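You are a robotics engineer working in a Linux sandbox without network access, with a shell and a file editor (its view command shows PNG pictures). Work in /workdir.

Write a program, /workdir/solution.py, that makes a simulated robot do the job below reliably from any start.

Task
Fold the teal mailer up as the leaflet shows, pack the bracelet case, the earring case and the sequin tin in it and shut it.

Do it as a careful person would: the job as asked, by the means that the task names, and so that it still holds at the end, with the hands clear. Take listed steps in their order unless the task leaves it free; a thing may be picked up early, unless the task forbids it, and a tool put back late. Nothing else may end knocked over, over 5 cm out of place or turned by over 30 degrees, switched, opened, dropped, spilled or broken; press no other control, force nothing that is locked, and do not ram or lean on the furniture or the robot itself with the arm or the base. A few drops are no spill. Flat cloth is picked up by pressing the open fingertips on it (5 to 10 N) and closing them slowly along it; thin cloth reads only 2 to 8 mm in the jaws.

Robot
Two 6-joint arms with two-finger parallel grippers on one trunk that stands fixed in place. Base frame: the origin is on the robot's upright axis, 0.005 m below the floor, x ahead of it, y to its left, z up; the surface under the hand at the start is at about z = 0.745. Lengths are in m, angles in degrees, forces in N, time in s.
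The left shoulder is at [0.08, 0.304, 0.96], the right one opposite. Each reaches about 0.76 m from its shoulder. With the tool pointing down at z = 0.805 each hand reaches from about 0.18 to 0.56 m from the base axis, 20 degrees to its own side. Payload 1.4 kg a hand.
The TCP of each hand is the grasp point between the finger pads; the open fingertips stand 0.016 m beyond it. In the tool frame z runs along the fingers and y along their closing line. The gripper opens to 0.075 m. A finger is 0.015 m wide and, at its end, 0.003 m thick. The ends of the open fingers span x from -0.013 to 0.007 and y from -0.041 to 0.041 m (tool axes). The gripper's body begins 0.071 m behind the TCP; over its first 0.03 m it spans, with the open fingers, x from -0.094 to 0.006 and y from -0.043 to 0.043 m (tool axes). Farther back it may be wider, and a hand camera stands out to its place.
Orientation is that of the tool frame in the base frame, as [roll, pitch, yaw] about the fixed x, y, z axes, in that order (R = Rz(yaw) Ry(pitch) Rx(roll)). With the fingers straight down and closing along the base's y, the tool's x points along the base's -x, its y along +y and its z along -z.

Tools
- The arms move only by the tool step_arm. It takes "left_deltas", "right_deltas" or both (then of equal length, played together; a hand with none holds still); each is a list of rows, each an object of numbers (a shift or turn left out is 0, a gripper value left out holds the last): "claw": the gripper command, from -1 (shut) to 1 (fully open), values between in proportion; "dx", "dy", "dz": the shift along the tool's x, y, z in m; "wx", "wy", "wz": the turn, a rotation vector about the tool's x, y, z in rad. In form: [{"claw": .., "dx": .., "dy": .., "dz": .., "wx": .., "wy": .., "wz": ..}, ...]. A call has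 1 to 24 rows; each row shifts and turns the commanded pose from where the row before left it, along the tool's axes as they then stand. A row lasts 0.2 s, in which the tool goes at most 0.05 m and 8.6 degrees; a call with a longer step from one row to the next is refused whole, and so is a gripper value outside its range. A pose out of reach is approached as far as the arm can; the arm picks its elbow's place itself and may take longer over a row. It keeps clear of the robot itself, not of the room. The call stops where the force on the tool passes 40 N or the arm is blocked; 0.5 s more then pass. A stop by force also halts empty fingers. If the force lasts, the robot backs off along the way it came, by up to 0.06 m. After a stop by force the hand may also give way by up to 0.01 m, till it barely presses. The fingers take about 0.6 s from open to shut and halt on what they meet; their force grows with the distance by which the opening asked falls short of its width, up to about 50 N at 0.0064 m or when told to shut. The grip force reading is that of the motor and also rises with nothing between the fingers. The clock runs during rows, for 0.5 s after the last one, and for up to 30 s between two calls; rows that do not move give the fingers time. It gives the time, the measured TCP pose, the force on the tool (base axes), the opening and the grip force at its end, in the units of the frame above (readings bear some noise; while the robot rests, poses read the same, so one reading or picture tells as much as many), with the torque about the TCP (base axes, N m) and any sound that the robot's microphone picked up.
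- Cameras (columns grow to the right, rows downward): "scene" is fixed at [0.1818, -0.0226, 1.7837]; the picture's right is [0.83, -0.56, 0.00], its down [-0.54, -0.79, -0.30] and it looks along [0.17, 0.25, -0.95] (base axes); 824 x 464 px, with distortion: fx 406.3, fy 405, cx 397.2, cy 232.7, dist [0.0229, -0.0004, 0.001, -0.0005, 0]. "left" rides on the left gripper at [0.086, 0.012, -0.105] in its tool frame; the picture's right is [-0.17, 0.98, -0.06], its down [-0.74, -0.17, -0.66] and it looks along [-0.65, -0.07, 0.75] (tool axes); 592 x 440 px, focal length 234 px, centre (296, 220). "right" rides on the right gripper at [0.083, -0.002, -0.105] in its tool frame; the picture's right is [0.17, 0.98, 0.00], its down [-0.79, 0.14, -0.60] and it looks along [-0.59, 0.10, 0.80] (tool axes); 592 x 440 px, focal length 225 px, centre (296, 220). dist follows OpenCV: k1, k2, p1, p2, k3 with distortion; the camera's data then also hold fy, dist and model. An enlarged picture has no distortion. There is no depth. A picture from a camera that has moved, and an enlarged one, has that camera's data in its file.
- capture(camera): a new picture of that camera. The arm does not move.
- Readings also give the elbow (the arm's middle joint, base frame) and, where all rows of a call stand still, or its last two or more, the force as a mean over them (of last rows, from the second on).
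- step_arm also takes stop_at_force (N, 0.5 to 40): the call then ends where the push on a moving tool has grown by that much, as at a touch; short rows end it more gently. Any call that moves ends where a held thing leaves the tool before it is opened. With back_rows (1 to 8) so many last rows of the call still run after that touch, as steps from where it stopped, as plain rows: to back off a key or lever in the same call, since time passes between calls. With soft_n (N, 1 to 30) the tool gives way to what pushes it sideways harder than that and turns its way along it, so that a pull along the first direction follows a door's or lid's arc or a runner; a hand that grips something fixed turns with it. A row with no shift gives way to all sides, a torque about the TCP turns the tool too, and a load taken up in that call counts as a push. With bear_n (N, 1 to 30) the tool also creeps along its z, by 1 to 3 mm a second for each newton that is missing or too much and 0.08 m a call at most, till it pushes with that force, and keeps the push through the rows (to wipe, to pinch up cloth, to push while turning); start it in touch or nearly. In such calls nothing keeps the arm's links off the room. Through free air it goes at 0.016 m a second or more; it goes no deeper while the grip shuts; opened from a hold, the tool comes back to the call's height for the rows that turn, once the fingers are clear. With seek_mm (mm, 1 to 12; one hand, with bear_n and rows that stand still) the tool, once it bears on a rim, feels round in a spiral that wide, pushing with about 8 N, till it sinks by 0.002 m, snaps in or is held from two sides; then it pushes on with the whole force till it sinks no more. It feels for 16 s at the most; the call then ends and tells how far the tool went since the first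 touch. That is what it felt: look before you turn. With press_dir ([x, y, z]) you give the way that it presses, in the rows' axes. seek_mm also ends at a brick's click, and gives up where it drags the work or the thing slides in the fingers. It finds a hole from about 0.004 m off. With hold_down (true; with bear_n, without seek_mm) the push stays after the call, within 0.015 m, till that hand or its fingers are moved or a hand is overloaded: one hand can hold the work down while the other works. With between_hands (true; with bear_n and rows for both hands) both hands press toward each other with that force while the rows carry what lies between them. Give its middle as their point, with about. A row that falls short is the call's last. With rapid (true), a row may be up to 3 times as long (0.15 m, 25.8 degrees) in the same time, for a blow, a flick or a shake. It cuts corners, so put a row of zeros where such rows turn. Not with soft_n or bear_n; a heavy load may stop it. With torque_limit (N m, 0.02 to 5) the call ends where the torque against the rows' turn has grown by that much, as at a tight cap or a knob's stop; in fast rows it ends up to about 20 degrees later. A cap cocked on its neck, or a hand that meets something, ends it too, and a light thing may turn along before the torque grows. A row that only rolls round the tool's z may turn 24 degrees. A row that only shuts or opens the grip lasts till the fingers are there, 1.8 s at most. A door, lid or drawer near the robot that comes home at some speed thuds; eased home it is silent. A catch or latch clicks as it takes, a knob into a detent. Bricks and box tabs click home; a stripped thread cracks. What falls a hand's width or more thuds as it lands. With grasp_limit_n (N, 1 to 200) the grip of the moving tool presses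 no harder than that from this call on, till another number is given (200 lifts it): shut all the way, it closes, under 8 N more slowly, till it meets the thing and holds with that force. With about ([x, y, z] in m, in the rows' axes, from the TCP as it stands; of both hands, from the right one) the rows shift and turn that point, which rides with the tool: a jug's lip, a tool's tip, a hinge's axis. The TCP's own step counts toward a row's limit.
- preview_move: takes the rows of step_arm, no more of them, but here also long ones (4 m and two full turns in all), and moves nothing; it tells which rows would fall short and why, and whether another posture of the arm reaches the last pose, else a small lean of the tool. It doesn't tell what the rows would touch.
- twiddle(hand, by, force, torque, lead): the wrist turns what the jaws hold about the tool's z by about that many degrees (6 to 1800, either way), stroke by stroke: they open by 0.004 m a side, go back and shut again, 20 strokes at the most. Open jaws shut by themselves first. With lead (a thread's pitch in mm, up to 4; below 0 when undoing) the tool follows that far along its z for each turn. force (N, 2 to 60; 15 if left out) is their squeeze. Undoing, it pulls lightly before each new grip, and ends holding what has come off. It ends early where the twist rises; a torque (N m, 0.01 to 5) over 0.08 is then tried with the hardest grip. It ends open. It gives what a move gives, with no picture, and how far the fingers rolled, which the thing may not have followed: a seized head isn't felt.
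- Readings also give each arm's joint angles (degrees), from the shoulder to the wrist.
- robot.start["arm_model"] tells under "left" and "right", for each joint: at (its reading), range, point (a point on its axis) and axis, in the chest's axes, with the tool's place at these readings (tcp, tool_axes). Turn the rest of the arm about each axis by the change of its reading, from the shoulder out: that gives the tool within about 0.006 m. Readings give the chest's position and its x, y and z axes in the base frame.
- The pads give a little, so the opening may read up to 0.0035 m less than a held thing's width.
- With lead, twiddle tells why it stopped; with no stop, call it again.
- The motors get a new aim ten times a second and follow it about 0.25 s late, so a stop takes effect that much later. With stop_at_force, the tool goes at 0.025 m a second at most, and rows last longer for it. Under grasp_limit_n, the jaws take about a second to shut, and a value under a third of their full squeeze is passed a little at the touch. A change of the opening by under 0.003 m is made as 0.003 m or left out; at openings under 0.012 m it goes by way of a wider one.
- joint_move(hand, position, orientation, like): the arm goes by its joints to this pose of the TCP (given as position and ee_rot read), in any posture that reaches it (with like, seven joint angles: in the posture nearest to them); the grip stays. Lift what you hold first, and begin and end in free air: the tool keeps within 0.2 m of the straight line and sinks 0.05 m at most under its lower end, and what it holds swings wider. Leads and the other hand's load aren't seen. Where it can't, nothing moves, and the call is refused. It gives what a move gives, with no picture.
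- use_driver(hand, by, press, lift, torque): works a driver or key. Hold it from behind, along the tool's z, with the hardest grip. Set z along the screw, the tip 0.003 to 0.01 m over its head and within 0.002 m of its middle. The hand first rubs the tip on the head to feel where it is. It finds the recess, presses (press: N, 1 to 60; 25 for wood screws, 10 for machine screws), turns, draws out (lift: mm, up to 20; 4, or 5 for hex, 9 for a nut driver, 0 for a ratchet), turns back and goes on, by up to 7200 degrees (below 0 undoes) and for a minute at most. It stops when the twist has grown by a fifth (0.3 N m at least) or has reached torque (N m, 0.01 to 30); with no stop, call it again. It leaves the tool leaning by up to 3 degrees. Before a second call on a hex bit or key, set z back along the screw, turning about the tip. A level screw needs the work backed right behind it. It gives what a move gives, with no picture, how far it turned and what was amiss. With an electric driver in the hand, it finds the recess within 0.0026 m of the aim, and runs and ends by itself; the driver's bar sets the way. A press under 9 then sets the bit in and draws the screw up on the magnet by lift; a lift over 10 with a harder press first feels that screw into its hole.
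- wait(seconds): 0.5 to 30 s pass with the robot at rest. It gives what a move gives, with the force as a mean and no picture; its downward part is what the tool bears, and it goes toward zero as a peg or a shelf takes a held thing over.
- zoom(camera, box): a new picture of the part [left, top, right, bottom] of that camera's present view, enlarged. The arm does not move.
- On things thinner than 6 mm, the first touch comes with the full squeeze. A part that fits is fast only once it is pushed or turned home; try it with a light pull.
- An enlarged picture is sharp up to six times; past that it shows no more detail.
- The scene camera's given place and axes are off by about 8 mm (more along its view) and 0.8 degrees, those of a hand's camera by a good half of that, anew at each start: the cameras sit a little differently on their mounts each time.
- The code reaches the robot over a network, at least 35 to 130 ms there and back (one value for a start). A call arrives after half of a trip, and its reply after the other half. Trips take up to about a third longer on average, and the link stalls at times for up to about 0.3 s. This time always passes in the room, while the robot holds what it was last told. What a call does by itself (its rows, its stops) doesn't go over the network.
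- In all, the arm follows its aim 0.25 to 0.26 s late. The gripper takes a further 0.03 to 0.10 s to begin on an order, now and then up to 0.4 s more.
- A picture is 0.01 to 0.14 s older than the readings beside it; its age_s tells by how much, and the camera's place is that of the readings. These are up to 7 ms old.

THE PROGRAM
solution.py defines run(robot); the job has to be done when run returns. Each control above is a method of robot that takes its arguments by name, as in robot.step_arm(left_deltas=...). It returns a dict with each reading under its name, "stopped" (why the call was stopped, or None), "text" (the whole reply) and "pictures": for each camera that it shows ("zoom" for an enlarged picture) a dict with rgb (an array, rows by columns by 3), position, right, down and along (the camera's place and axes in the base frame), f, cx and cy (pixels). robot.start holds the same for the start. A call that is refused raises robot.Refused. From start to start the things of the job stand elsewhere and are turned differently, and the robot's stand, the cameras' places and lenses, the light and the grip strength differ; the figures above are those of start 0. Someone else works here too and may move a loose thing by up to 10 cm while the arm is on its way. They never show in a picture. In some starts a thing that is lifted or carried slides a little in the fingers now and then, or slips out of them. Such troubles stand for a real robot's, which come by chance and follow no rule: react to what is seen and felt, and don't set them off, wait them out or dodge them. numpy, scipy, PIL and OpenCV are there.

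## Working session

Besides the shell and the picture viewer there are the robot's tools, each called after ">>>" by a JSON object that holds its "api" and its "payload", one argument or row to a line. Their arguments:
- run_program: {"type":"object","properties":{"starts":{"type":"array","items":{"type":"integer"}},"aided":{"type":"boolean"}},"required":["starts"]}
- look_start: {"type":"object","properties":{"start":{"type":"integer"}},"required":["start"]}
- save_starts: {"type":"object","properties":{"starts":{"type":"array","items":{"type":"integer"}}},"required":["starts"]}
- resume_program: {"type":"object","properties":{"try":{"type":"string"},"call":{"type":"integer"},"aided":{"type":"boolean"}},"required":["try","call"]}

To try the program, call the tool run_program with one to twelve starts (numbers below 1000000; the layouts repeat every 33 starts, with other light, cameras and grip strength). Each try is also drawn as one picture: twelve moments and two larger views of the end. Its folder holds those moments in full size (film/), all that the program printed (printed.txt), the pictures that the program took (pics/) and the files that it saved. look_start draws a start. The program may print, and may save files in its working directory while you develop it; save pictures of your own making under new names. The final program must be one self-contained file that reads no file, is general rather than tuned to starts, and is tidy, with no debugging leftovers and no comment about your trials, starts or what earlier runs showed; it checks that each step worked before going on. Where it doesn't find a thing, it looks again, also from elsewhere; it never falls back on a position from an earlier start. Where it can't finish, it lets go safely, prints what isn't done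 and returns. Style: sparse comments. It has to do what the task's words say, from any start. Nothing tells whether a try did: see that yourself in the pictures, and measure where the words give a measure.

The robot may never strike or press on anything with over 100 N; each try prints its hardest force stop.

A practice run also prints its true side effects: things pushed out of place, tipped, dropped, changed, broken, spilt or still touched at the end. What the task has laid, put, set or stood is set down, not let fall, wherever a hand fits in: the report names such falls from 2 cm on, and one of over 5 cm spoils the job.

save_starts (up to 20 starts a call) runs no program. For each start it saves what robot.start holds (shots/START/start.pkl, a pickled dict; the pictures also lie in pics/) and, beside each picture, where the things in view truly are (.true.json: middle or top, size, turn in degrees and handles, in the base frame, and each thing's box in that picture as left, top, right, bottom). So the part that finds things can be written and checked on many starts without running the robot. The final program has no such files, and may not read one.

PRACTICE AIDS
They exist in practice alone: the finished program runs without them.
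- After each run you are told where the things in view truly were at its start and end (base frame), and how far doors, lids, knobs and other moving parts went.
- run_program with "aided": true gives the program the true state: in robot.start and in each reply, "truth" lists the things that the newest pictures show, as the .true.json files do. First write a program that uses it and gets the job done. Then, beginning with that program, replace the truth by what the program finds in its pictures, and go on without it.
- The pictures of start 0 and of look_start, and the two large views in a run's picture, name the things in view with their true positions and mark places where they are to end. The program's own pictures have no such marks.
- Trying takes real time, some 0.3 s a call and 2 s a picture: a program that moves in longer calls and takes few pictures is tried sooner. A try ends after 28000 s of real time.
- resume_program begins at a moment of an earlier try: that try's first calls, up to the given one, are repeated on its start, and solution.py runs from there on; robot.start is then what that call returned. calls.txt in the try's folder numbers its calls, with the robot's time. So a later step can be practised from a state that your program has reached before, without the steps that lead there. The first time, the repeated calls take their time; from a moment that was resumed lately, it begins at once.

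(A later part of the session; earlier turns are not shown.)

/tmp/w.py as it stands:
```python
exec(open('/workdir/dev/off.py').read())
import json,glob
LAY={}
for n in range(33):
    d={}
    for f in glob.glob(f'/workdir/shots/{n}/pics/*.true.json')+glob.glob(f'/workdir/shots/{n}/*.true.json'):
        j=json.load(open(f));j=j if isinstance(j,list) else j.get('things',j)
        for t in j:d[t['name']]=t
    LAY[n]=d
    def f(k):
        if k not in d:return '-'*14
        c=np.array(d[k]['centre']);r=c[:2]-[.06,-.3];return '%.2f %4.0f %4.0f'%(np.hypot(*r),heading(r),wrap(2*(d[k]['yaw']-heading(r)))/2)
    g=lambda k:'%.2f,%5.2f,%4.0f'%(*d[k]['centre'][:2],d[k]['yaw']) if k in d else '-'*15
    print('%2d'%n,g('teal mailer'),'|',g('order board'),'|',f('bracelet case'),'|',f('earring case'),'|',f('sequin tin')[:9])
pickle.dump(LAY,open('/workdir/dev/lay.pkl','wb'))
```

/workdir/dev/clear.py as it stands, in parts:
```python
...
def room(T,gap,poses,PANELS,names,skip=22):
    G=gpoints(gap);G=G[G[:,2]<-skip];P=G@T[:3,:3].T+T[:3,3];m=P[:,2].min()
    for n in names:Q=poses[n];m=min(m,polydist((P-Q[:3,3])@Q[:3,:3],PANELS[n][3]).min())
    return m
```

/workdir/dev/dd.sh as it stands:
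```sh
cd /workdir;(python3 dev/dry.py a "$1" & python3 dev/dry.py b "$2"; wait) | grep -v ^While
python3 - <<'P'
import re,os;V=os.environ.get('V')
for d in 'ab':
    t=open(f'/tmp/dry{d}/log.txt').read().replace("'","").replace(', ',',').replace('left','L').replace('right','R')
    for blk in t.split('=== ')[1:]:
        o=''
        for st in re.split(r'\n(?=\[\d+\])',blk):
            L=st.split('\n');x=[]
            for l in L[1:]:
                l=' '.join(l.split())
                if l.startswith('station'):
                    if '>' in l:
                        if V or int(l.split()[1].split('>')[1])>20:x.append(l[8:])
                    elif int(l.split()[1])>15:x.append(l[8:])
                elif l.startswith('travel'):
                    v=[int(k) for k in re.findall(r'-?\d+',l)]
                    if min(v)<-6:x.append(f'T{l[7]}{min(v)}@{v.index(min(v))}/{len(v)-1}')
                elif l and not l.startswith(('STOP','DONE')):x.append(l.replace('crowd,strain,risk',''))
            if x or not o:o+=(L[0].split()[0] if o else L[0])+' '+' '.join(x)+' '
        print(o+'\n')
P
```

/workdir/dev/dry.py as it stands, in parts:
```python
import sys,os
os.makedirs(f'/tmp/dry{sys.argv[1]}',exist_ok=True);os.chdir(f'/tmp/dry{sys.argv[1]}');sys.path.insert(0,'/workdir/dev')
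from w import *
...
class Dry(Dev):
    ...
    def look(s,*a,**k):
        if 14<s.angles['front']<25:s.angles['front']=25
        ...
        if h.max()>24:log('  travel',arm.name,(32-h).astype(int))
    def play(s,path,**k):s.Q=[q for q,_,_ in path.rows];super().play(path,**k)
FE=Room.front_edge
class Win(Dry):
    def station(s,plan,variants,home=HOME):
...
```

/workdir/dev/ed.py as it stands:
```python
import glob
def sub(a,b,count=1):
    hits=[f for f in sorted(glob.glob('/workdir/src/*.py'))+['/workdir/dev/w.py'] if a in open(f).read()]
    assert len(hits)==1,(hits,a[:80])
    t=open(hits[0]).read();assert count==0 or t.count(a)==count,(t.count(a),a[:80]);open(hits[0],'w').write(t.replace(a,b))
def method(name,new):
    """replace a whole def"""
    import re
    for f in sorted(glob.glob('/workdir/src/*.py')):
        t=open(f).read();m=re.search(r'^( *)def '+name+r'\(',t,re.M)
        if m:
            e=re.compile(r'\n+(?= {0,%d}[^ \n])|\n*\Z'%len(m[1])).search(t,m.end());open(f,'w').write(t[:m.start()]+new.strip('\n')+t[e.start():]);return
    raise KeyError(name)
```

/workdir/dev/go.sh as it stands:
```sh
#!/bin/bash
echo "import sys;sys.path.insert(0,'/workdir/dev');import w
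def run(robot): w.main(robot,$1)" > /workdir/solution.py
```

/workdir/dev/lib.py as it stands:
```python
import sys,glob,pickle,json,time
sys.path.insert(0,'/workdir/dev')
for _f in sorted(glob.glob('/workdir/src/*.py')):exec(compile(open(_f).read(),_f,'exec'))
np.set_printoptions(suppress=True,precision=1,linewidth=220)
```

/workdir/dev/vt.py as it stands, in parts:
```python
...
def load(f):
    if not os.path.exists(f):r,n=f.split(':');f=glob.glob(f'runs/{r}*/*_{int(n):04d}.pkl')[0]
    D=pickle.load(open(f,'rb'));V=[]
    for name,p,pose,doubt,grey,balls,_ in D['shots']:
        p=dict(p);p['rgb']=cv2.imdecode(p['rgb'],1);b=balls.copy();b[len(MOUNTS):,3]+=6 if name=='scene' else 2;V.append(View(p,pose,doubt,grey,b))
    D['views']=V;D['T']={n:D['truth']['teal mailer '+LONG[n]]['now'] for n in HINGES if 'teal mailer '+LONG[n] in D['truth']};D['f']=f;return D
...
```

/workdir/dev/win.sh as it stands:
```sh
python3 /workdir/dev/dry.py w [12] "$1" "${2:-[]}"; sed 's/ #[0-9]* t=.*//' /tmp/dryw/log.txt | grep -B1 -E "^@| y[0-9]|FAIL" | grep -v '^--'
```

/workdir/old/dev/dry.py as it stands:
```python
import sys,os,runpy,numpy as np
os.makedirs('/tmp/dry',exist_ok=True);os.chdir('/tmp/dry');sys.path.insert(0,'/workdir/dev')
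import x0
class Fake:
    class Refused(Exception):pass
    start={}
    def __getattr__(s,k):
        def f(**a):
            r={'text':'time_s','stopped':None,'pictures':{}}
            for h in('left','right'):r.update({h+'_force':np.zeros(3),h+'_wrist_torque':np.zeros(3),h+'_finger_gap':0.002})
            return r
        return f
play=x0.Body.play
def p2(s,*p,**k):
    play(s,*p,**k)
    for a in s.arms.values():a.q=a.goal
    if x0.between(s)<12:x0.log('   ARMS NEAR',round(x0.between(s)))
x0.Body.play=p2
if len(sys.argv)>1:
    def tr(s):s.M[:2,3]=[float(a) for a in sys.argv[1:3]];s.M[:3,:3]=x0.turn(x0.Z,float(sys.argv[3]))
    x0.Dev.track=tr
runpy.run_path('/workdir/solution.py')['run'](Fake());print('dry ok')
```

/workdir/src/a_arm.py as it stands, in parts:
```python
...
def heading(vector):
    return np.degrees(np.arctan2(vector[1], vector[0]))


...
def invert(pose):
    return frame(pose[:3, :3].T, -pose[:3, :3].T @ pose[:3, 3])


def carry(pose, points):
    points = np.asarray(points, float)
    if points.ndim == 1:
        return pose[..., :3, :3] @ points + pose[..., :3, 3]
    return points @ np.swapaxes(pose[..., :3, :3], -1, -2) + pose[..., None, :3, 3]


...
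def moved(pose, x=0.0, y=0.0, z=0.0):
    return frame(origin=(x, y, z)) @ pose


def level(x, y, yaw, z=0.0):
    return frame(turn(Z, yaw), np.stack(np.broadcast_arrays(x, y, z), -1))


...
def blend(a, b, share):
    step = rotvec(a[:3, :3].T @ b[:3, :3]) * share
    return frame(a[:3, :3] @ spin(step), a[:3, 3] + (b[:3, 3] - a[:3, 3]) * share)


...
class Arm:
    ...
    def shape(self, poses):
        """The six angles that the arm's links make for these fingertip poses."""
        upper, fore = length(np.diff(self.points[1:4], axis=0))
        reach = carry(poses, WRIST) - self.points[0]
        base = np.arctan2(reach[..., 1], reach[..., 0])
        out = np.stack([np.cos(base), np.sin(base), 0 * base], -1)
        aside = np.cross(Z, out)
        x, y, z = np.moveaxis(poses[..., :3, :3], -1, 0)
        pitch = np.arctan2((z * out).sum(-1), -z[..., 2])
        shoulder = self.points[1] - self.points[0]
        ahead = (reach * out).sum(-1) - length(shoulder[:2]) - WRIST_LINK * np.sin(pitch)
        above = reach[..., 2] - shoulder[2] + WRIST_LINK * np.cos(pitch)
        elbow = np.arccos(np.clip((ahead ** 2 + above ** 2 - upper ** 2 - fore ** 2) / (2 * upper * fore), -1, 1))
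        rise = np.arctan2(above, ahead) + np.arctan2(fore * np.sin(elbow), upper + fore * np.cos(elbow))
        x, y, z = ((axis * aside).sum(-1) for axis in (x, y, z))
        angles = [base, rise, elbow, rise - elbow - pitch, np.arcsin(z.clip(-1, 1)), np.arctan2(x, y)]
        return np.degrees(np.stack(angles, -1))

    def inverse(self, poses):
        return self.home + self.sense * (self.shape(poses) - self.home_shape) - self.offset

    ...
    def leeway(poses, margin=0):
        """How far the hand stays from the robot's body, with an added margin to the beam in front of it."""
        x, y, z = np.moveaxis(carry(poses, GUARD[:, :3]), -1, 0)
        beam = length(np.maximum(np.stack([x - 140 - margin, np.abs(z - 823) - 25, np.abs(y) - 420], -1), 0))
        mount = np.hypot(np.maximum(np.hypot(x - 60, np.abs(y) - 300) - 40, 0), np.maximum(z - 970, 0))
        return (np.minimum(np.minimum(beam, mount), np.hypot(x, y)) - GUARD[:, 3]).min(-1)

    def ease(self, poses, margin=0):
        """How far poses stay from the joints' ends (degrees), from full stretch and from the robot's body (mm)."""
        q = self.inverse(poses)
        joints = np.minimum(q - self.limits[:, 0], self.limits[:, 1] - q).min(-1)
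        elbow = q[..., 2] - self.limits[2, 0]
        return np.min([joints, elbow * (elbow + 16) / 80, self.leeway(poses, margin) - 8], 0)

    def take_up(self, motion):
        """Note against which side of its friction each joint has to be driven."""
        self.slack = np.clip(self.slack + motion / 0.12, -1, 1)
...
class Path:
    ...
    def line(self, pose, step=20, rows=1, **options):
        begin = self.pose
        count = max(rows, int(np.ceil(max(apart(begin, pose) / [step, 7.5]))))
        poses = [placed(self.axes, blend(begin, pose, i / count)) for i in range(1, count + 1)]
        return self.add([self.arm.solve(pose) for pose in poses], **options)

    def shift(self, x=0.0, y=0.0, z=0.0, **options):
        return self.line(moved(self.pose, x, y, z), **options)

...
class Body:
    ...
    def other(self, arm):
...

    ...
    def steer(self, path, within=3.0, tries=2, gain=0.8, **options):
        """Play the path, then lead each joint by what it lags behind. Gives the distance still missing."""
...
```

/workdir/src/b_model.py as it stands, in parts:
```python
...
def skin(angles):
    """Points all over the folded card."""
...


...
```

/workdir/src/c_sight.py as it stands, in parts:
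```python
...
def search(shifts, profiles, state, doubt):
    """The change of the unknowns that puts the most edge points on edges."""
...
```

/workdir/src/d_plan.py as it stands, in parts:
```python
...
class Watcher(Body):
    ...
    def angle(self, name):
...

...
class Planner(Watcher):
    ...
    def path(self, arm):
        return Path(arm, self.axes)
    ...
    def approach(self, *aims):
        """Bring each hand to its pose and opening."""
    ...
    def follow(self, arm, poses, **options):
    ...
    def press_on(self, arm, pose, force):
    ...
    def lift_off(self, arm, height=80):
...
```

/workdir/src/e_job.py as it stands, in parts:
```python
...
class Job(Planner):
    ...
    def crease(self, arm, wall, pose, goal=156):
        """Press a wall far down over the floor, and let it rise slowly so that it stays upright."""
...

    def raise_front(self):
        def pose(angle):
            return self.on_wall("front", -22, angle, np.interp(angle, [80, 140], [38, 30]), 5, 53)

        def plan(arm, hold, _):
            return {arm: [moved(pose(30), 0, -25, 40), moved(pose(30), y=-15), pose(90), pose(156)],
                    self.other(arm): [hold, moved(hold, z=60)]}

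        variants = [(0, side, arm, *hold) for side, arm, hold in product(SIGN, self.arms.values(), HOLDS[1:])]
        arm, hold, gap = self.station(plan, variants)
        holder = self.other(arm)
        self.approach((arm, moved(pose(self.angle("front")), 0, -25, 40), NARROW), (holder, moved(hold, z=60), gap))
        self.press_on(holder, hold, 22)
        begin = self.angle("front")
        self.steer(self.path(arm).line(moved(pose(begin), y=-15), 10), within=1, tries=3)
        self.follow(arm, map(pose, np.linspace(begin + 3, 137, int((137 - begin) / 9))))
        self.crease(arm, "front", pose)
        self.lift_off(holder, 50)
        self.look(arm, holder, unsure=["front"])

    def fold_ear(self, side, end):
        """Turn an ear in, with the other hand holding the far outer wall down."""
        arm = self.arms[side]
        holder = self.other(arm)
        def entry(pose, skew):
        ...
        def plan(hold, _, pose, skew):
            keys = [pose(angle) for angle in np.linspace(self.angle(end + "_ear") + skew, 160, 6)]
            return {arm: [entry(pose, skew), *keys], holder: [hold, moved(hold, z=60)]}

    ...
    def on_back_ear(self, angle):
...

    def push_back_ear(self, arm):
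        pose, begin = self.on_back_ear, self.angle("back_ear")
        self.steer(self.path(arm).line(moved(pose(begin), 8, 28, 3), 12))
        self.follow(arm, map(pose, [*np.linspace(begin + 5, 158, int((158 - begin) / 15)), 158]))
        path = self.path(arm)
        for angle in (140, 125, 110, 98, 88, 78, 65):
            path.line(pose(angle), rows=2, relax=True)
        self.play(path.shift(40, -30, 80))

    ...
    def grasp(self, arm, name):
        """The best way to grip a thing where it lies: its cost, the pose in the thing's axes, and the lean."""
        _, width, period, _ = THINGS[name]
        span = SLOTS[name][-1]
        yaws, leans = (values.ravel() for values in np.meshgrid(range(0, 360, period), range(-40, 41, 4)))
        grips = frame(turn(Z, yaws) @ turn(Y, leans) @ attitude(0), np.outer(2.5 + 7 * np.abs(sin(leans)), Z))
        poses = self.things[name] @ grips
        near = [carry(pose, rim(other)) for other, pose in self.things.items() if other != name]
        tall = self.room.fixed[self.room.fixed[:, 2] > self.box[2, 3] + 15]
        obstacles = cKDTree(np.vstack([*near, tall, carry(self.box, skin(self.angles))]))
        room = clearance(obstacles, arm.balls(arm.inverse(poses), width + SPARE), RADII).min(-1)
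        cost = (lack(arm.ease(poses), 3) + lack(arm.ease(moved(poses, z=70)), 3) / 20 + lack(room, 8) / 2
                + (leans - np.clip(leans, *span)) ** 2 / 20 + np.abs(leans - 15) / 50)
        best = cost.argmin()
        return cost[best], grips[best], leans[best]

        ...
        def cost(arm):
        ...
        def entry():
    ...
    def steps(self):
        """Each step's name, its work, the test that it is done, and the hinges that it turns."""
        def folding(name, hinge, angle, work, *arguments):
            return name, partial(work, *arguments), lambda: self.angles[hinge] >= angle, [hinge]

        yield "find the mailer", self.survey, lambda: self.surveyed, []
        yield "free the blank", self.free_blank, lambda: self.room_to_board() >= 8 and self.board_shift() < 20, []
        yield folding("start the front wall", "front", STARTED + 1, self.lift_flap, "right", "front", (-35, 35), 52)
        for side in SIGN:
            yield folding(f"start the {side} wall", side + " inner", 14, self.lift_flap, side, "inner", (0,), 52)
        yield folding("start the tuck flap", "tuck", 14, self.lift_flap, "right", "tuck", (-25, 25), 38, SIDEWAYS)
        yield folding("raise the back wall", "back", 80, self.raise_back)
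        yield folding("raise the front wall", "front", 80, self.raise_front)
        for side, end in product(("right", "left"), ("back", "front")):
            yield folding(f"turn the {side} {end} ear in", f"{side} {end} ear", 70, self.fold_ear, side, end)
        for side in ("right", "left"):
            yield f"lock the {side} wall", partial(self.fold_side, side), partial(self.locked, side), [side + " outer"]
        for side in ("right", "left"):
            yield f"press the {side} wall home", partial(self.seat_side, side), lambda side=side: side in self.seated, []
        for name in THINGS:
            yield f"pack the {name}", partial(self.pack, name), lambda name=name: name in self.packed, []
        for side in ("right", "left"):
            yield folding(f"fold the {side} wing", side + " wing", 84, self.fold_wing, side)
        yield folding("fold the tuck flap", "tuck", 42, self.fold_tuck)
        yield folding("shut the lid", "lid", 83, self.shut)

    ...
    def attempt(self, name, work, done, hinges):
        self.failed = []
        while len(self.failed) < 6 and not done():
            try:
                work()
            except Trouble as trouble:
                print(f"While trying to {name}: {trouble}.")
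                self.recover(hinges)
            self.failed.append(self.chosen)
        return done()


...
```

```bash
cd /workdir && python3 dev/why.py 106_start4 7 348 -35 -60 -90 -120; python3 dev/why.py 106_start4 8 394 -70 -100 -130
```

```text
at [478.  247.1 -32.8] edge (np.float64(301.0), np.float64(-0.19999999999999984)) board [532.  32. -26.]
l crowd 0 strain 332 risk 434  l38@0j3 r-8@0j2
l crowd 0 strain 470 risk 511  l38@0j3 r-9@1j3
l crowd 0 strain 737 risk 165  r-8@3j2 l-9@0j2
r crowd 0 strain 1573 risk 0  r-8@3j2 l-15@0j5
r crowd 0 strain 332 risk 0  r-8@3j2 l37@0j2
best 14.373067852251989 2 [366.  283.1 -32.8]
l crowd 2 strain 333 risk 137  l8@1body r-8@0j2
l crowd 2 strain 333 risk 228  l8@1body r-8@0j2
l crowd 2 strain 1 risk 1  r8@1body l11@1body
yaw -35.0 y= 80 110 140 170 200 230 260 290 320 350 380
340 999 999 999 999 999 999 999 999 999 999 999
360 841 946 954 957 440 223 135  47 335 336 336
380 848 916 967 907 841 740 150  29 342 338 341
400 925 941 995 919 834 745 158 335 335 336 336
420 533 513 477 391 278 172  12 335 335 336 336
440 540 562 467 355 250 108  17 335 335 336 336
460 564 585 444 386 237  50 335 335 335 336 336
480 602 563 468 339 192  20 335 335 335 336 336
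500 675 550 463 347 165 340 335 335 336 336 336
yaw -60.0 y= 80 110 140 170 200 230 260 290 320 350 380
340 999 999 999 999 999 999 999 999 999 999 999
360 999 999 999 999 999 999 999 999 999 999 999
380 999 999 999 999 999 999 999 999 999 999 999
400 315 397 736 751 752 648 553 463 403 345 339
420 397 775 792 775 806 644 566 466 385 347 337
440 425 439 461 467 393 629 508 401 337 334 335
460 481 498 494 458 387 610 463 367 334 334 335
480 512 535 500 496 654 554 439 347 334 335 335
500 529 544 542 424 634 527 405 337 334 335 335
yaw -90.0 y= 80 110 140 170 200 230 260 290 320 350 380
340 999 999 999 999 999 999 999 999 999 999 999
360 999 999 999 999 999 999 999 999 999 999 999
380 999 999 999 999 999 999 999 999 999 999 999
400 999 999 999 999 999 999 999 999 999 999 817
420 235 280 293 325 337 309 221 515 407 391 391
440 272 288 320 357 383 332 551 466 397 373 376
460 336 363 404 428 443 665 566 485 364 352 347
480 385 410 482 496 770 668 578 463 371 339 345
500 402 451 495 667 749 668 565 455 356 345 337
yaw -120.0 y= 80 110 140 170 200 230 260 290 320 350 380
340 999 999 999 999 999 999 999 999 999 999 999
360 999 999 999 999 999 999 999 999 999 999 999
380 999 999 999 999 999 999 999 999 999 999 999
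400 635 587 527 494 450 413 361 344 338 336 352
420 635 580 549 523 471 428 392 348 338 335 335
440 238 217 209 206 249 389 412 359 335 334 335
460 292 266 264 249 268 369 452 385 348 334 335
480 319 356 310 325 337 384 473 426 342 336 335
500 344 383 362 409 350 366 531 430 347 336 335
at [ 344.3  288.  -102.8] edge (np.float64(301.0), np.float64(-0.19999999999999984)) board [532.  32. -26.]
r crowd 0 strain 1 risk 24  r6@4body l38@1j3
best 25.585555947807446 1 [ 408.3  216.  -138.8]
r crowd 12 strain 4 risk 0  r4@4body l4@1body
yaw -70.0 y= 80 110 140 170 200 230 260 290 320 350 380
340 116 154 558 619 615 553 491 398 342 335 335
360 479 565 623 639 664 596 534 421 352 338 335
380 555 608 652 682 697 686 588 468 369 341 336
400 638 665 721 760 775 707 601 489 390 353 338
420 650 714 736 796 790 718 613 498 425 362 345
440 720 780 783 843 817 734 620 481 399 366 355
460 802 817 848 885 843 720 611 476 404 385 364
480 814 845 888 870 767 671 537 463 377 379 366
500 870 855 908 816 748 654 501 444 379 389 385
yaw -100.0 y= 80 110 140 170 200 230 260 290 320 350 380
340 137 122  66  62  58  59  59  29 338 334 334
360 166 132 102 106 128 102  83  56 367 334 334
380 155 154 152 154 172 178 132 399 365 334 334
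400 177 171 207 193 234 216 177 430 363 335 334
420 227 202 246 251 283 278 185 459 365 335 334
440 268 274 333 309 352 327 589 453 352 335 336
460 325 359 350 379 436 389 587 480 347 336 739
480 358 433 407 470 508 728 596 466 353 739 739
500 351 432 418 508 552 748 623 909 751 739 739
yaw -130.0 y= 80 110 140 170 200 230 260 290 320 350 380
340 999 999 999 999 999 999 999 999 999 999 999
360 999 999 999 999 999 999 999 999 999 999 999
380 999 999 999 999 999 999 999 999 999 999 999
400 180 165 126 109  61  12 334 335 336 740 740
420 206 184 175 144  96 103 369 740 739 740 740
440 652 611 383 589 559 860 832 790 747 740 740
460 696 657 640 603 632 910 845 789 793 743 740
480 735 737 698 663 677 957 873 813 770 741 740
500 768 778 747 795 999 964 894 845 768 740 740
```

```bash
cd /workdir && python3 - <<'P'
import sys;sys.path.insert(0,'/workdir/dev')
from ed import *
sub('''        elbow = np.arccos(np.clip((ahead ** 2 + above ** 2 - upper ** 2 - fore ** 2) / (2 * upper * fore), -1, 1))
''','''        stretch = (ahead ** 2 + above ** 2 - upper ** 2 - fore ** 2) / (2 * upper * fore)
        elbow, beyond = np.arccos(np.clip(stretch, -1, 1)), np.arccosh(np.maximum(stretch, 1))
''')
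sub("angles = [base, rise, elbow, rise","angles = [base, rise, elbow - beyond, rise")
sub('''        """The six angles that the arm's links make for these fingertip poses."""''','''        """The six angles of the links for these fingertip poses. The elbow's is negative beyond full stretch."""''')
method('ease','''
    def ease(self, poses, margin=0):
        """How far poses stay from the joints' ends (degrees), from full stretch and from the robot's body (mm)."""
        q = self.inverse(poses)
        low, high = q - self.limits[:, 0], self.limits[:, 1] - q
        elbow = low[..., 2] + 8
        low[..., 2] = elbow ** 2 / np.where(elbow > 0, 80, -160) - 0.8
        return np.minimum(np.minimum(low, high).min(-1), self.leeway(poses, margin) - 8)
''')
method('raise_front','''
    def raise_front(self):
        def on_wall(lean, tilt, angle):
            return self.on_wall("front", -22, angle, max(lean, np.interp(angle, [80, 140], [38, 30])), tilt, 53)

        def plan(arm, pose, hold, _):
            return {arm: [moved(pose(30), 0, -25, 40), moved(pose(30), y=-15), pose(90), pose(156)],
                    self.other(arm): [hold, moved(hold, z=60)]}

        stances = [(0, 30, 5), (3, 44, 5), (3, 30, 18), (6, 44, 18)]
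        arm, pose, hold, gap = self.station(plan, [
            (cost, side, arm, partial(on_wall, *stance), *hold)
            for side, arm, (cost, *stance), hold in product(SIGN, self.arms.values(), stances, HOLDS[1:])])
        holder = self.other(arm)
        self.approach((arm, moved(pose(self.angle("front")), 0, -25, 40), NARROW), (holder, moved(hold, z=60), gap))
        self.press_on(holder, hold, 22)
        begin = self.angle("front")
        self.steer(self.path(arm).line(moved(pose(begin), y=-15), 10), within=1, tries=3)
        self.follow(arm, map(pose, np.linspace(begin + 3, 137, int((137 - begin) / 9))))
        self.crease(arm, "front", pose)
        self.lift_off(holder, 50)
        self.look(arm, holder, unsure=["front"])
''')
sub("self.play(path.shift(40, -30, 80))","self.play(path.line(self.off_back_ear()))")
sub('''    def push_back_ear(self, arm):''','''    def off_back_ear(self):
        return moved(self.on_back_ear(65), 30, -20, 80)

    def push_back_ear(self, arm):''')
sub('''            return {arm: [entry(pose, skew), *keys], holder''','''            keys += [self.off_back_ear()] * (end == "back")
            return {arm: [entry(pose, skew), *keys], holder''')
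P
python3 - <<'P'
p='/workdir/dev/dry.py';t=open(p).read()
t=t.replace('''    def play(s,path,**k)''','''    def tow(s,arm,way,boxes):
        super().tow(arm,way,boxes);E=np.random.default_rng(s.robot.n).normal(size=3)*[3,3,1.5];s.box=s.box@level(*E+[0,12*(s.front_slope<90),0]);s.pen([*boxes,s.box])
    def drag(s,arm,pose,boxes):
        super().drag(arm,pose,boxes)
        if s.step>1:s.pen(boxes)
    def pen(s,boxes):
        K=skin(s.angles);B=np.array([blend(a,b,t) for a,b in zip(boxes,boxes[1:]) for t in(.33,.66,1)]);P=np.abs(carry(invert(s.board)@B,K[K[:,2]<28]));d=(BOARD_HALF-P)[...,:2].min(-1).max()
        F=s.room.fixed;F=F[F[:,2]>s.box[2,3]+15];c=cKDTree(F).query(carry(B,K))[0].min()
        if d>-3:log('  BOARD%+d'%d)
        if c<6:log('  CLUTTER%d'%(cKDTree(F).query(carry(B,K))[0]<14).sum(1).max())
    def play(s,path,**k)''',1)
open(p,'w').write(t)
P
python3 - <<'P'
import pickle,numpy as np
exec(open('/workdir/dev/lib.py').read())
for n in (0,4,10):
  S=pickle.load(open(f'/workdir/shots/{n}/start.pkl','rb'))
  for nm in SIGN:
    a=Arm(nm,S);print(a.home[2]-a.sense[2]*a.home_shape[2],a.sense,S['arm_model'][nm]['range'][3])
P
time bash dev/dd.sh "[4,10,14]" "[13,25,8]"
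```

```text
13.721133170412585 [-1. -1.  1.  1.  1. -1.] [2.0, 175.0]
13.629166323064553 [ 1. -1.  1.  1. -1.  1.] [2.0, 175.0]
13.693917804166702 [-1. -1.  1.  1.  1. -1.] [2.0, 175.0]
13.713012451714604 [ 1. -1.  1.  1. -1.  1.] [2.0, 175.0]
13.685198060074484 [-1. -1.  1.  1.  1. -1.] [2.0, 175.0]
13.69252037428177 [ 1. -1.  1.  1. -1.  1.] [2.0, 175.0]
start 4  [0] box [431 388 -49] [2] TR-12@0/2 [8] 16 r 50,0  [ 0 2 10] r: ease3@[6] room6@[1,10] l: [9] 15422>71 L327,293,-67 BOARD+23 54 r 50,40  [28 21 0] r: ease-1@[5] l: [10] BOARD+18 [11] BOARD+0 [12] 8702>100 L325,187,-85 BOARD+19 286>96 L329,155,-83 BOARD+18 87 r 20  [75 0 10] r: card-5@[0,0] l: arms12@[4,0] [13] BOARD+4 [16] grasp l 7,36 [17] grasp l 0,16 [18] grasp l 0,8 [19] 5604>47 L324,191,-66 BOARD-1 40 r  [34 4 0] r: ease4@[6] l: 

start 10  [0] box [418 217 -80] [1] TR-52@0/5 [2] 17 r l,90,35,38  [ 0 10 0] l: ease1@[0] [8] BOARD+0 [9] BOARD-1 [16] grasp r 0,16 [17] grasp r 0,16 [18] grasp r 0,16 

start 14  [0] box [ 332 359 -117] [16] grasp l 0,16 [17] grasp l 0,16 [18] grasp l 0,24 

start 13  [0] box [471 214 -88] [5] TL-15@0/15 [6] TR-23@26/26 [16] grasp r 0,16 [17] grasp r 0,24 [18] grasp r 16,40 

start 25  [0] box [ 413 279 -125] [12] 2948>34 L358,242,-50 38 r 32  [ 0 21 13] r: room4@[2,14] l: ease-1@[1] [16] grasp l 17,28 [17] grasp l 0,16 [18] grasp l 0,16 

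start 8  [0] box [342 377 -92] [5] 953>30 L342,449,-92 [16] grasp l 0,20 [17] grasp l 0,16 [18] grasp l 0,16 

real	5m2.275s
user	8m45.082s
sys	0m13.372s
```

```bash
cd /workdir && for r in runs/106_start{4,5,6,7,8}; do sed -n '/^\[2\]/,/^\[6\]/p' $r/log.txt | python3 -c "
import sys,re
o='';K={'2':'F','3':'Li','4':'Ri','5':'T'};p=None
for l in sys.stdin:
    m=re.match(r'\[(\d)\]',l)
    if m:o+=' ['+m[1]+']';k=K.get(m[1])
    elif 'probe' in l:p=l.split()[1:]
    elif p and '|' in l:o+=' '+p[0]+p[1]+p[4]+'>'+(re.search(rf' {k}=(\d+)',l) or [0,'0'])[1];p=None
print(o)"; done
```

```text
 [2] -2.8:+7.0Fz21>15 -4.0:+-0.3Fz26>14 -4.0:+-1.2Fz28>26 [3] -2.8:+4.0Fz22>23 [4] -2.8:+6.2Fz20>20 [5] 5.6:+-2.7Fz22>0 -2.8:+5.9Fz24>14 -4.0:+-0.7Fz24>19 [6]
 [2] -2.8:+5.3Fz21>18 -4.0:+-1.1Fz27>23 [3] -2.8:+10.4Fz21>22 [4] -4.0:+4.1Fz24>24 [5] -2.8:+11.4Fz20>18 [6]
 [2] -2.8:+5.8Fz24>14 -4.0:+-0.4Fz27>16 -4.0:+-1.7Fz26>29 [3] -2.8:+7.3Fz19>22 [4] -4.0:+5.8Fz25>20 [5] -2.8:+10.9Fz20>18 [6]
 [2] -2.8:+5.2Fz21>20 -4.0:+-1.1Fz28>21 [3] -2.8:+9.6Fz20>22 [4] -2.8:+8.9Fz24>23 [5] -4.0:+2.4Fz25>16 [6]
 [2] -2.8:+8.3Fz21>24 [3] -4.0:+1.9Fz24>22 [4] -4.0:+2.5Fz23>22 [5] -2.8:+5.9Fz23>17 [6]
```

```bash
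cd /workdir && python3 - <<'P'
import sys;sys.path.insert(0,'/workdir/dev')
from ed import *
sub("while len(self.failed) < 6 and","while len(self.failed) < 8 and")
sub('"lid", 83, self.shut','"lid", 85, self.shut')
sub('''        best = cost.argmin()
        return cost[best], grips''','''        # Each new attempt favours another side.
        best = np.argmin(cost + bool(self.failed) * cos(heading(poses[:, :2, 0].T) - 140 * len(self.failed)))
        return cost[best], grips''')
P
bash dev/dd.sh "[1]" "[3]"; rm -rf old/src_117; cp -r src old/src_117; bash dev/go.sh "STOP=False"
```

```text
start 1  [0] box [364 125 -90] [16] grasp l 0,16 [17] grasp l 0,16 [18] grasp l 0,24 

start 3  [0] box [ 441 228 -104] [16] grasp r 0,16 [17] grasp r 0,16 [18] grasp r 0,16 
```

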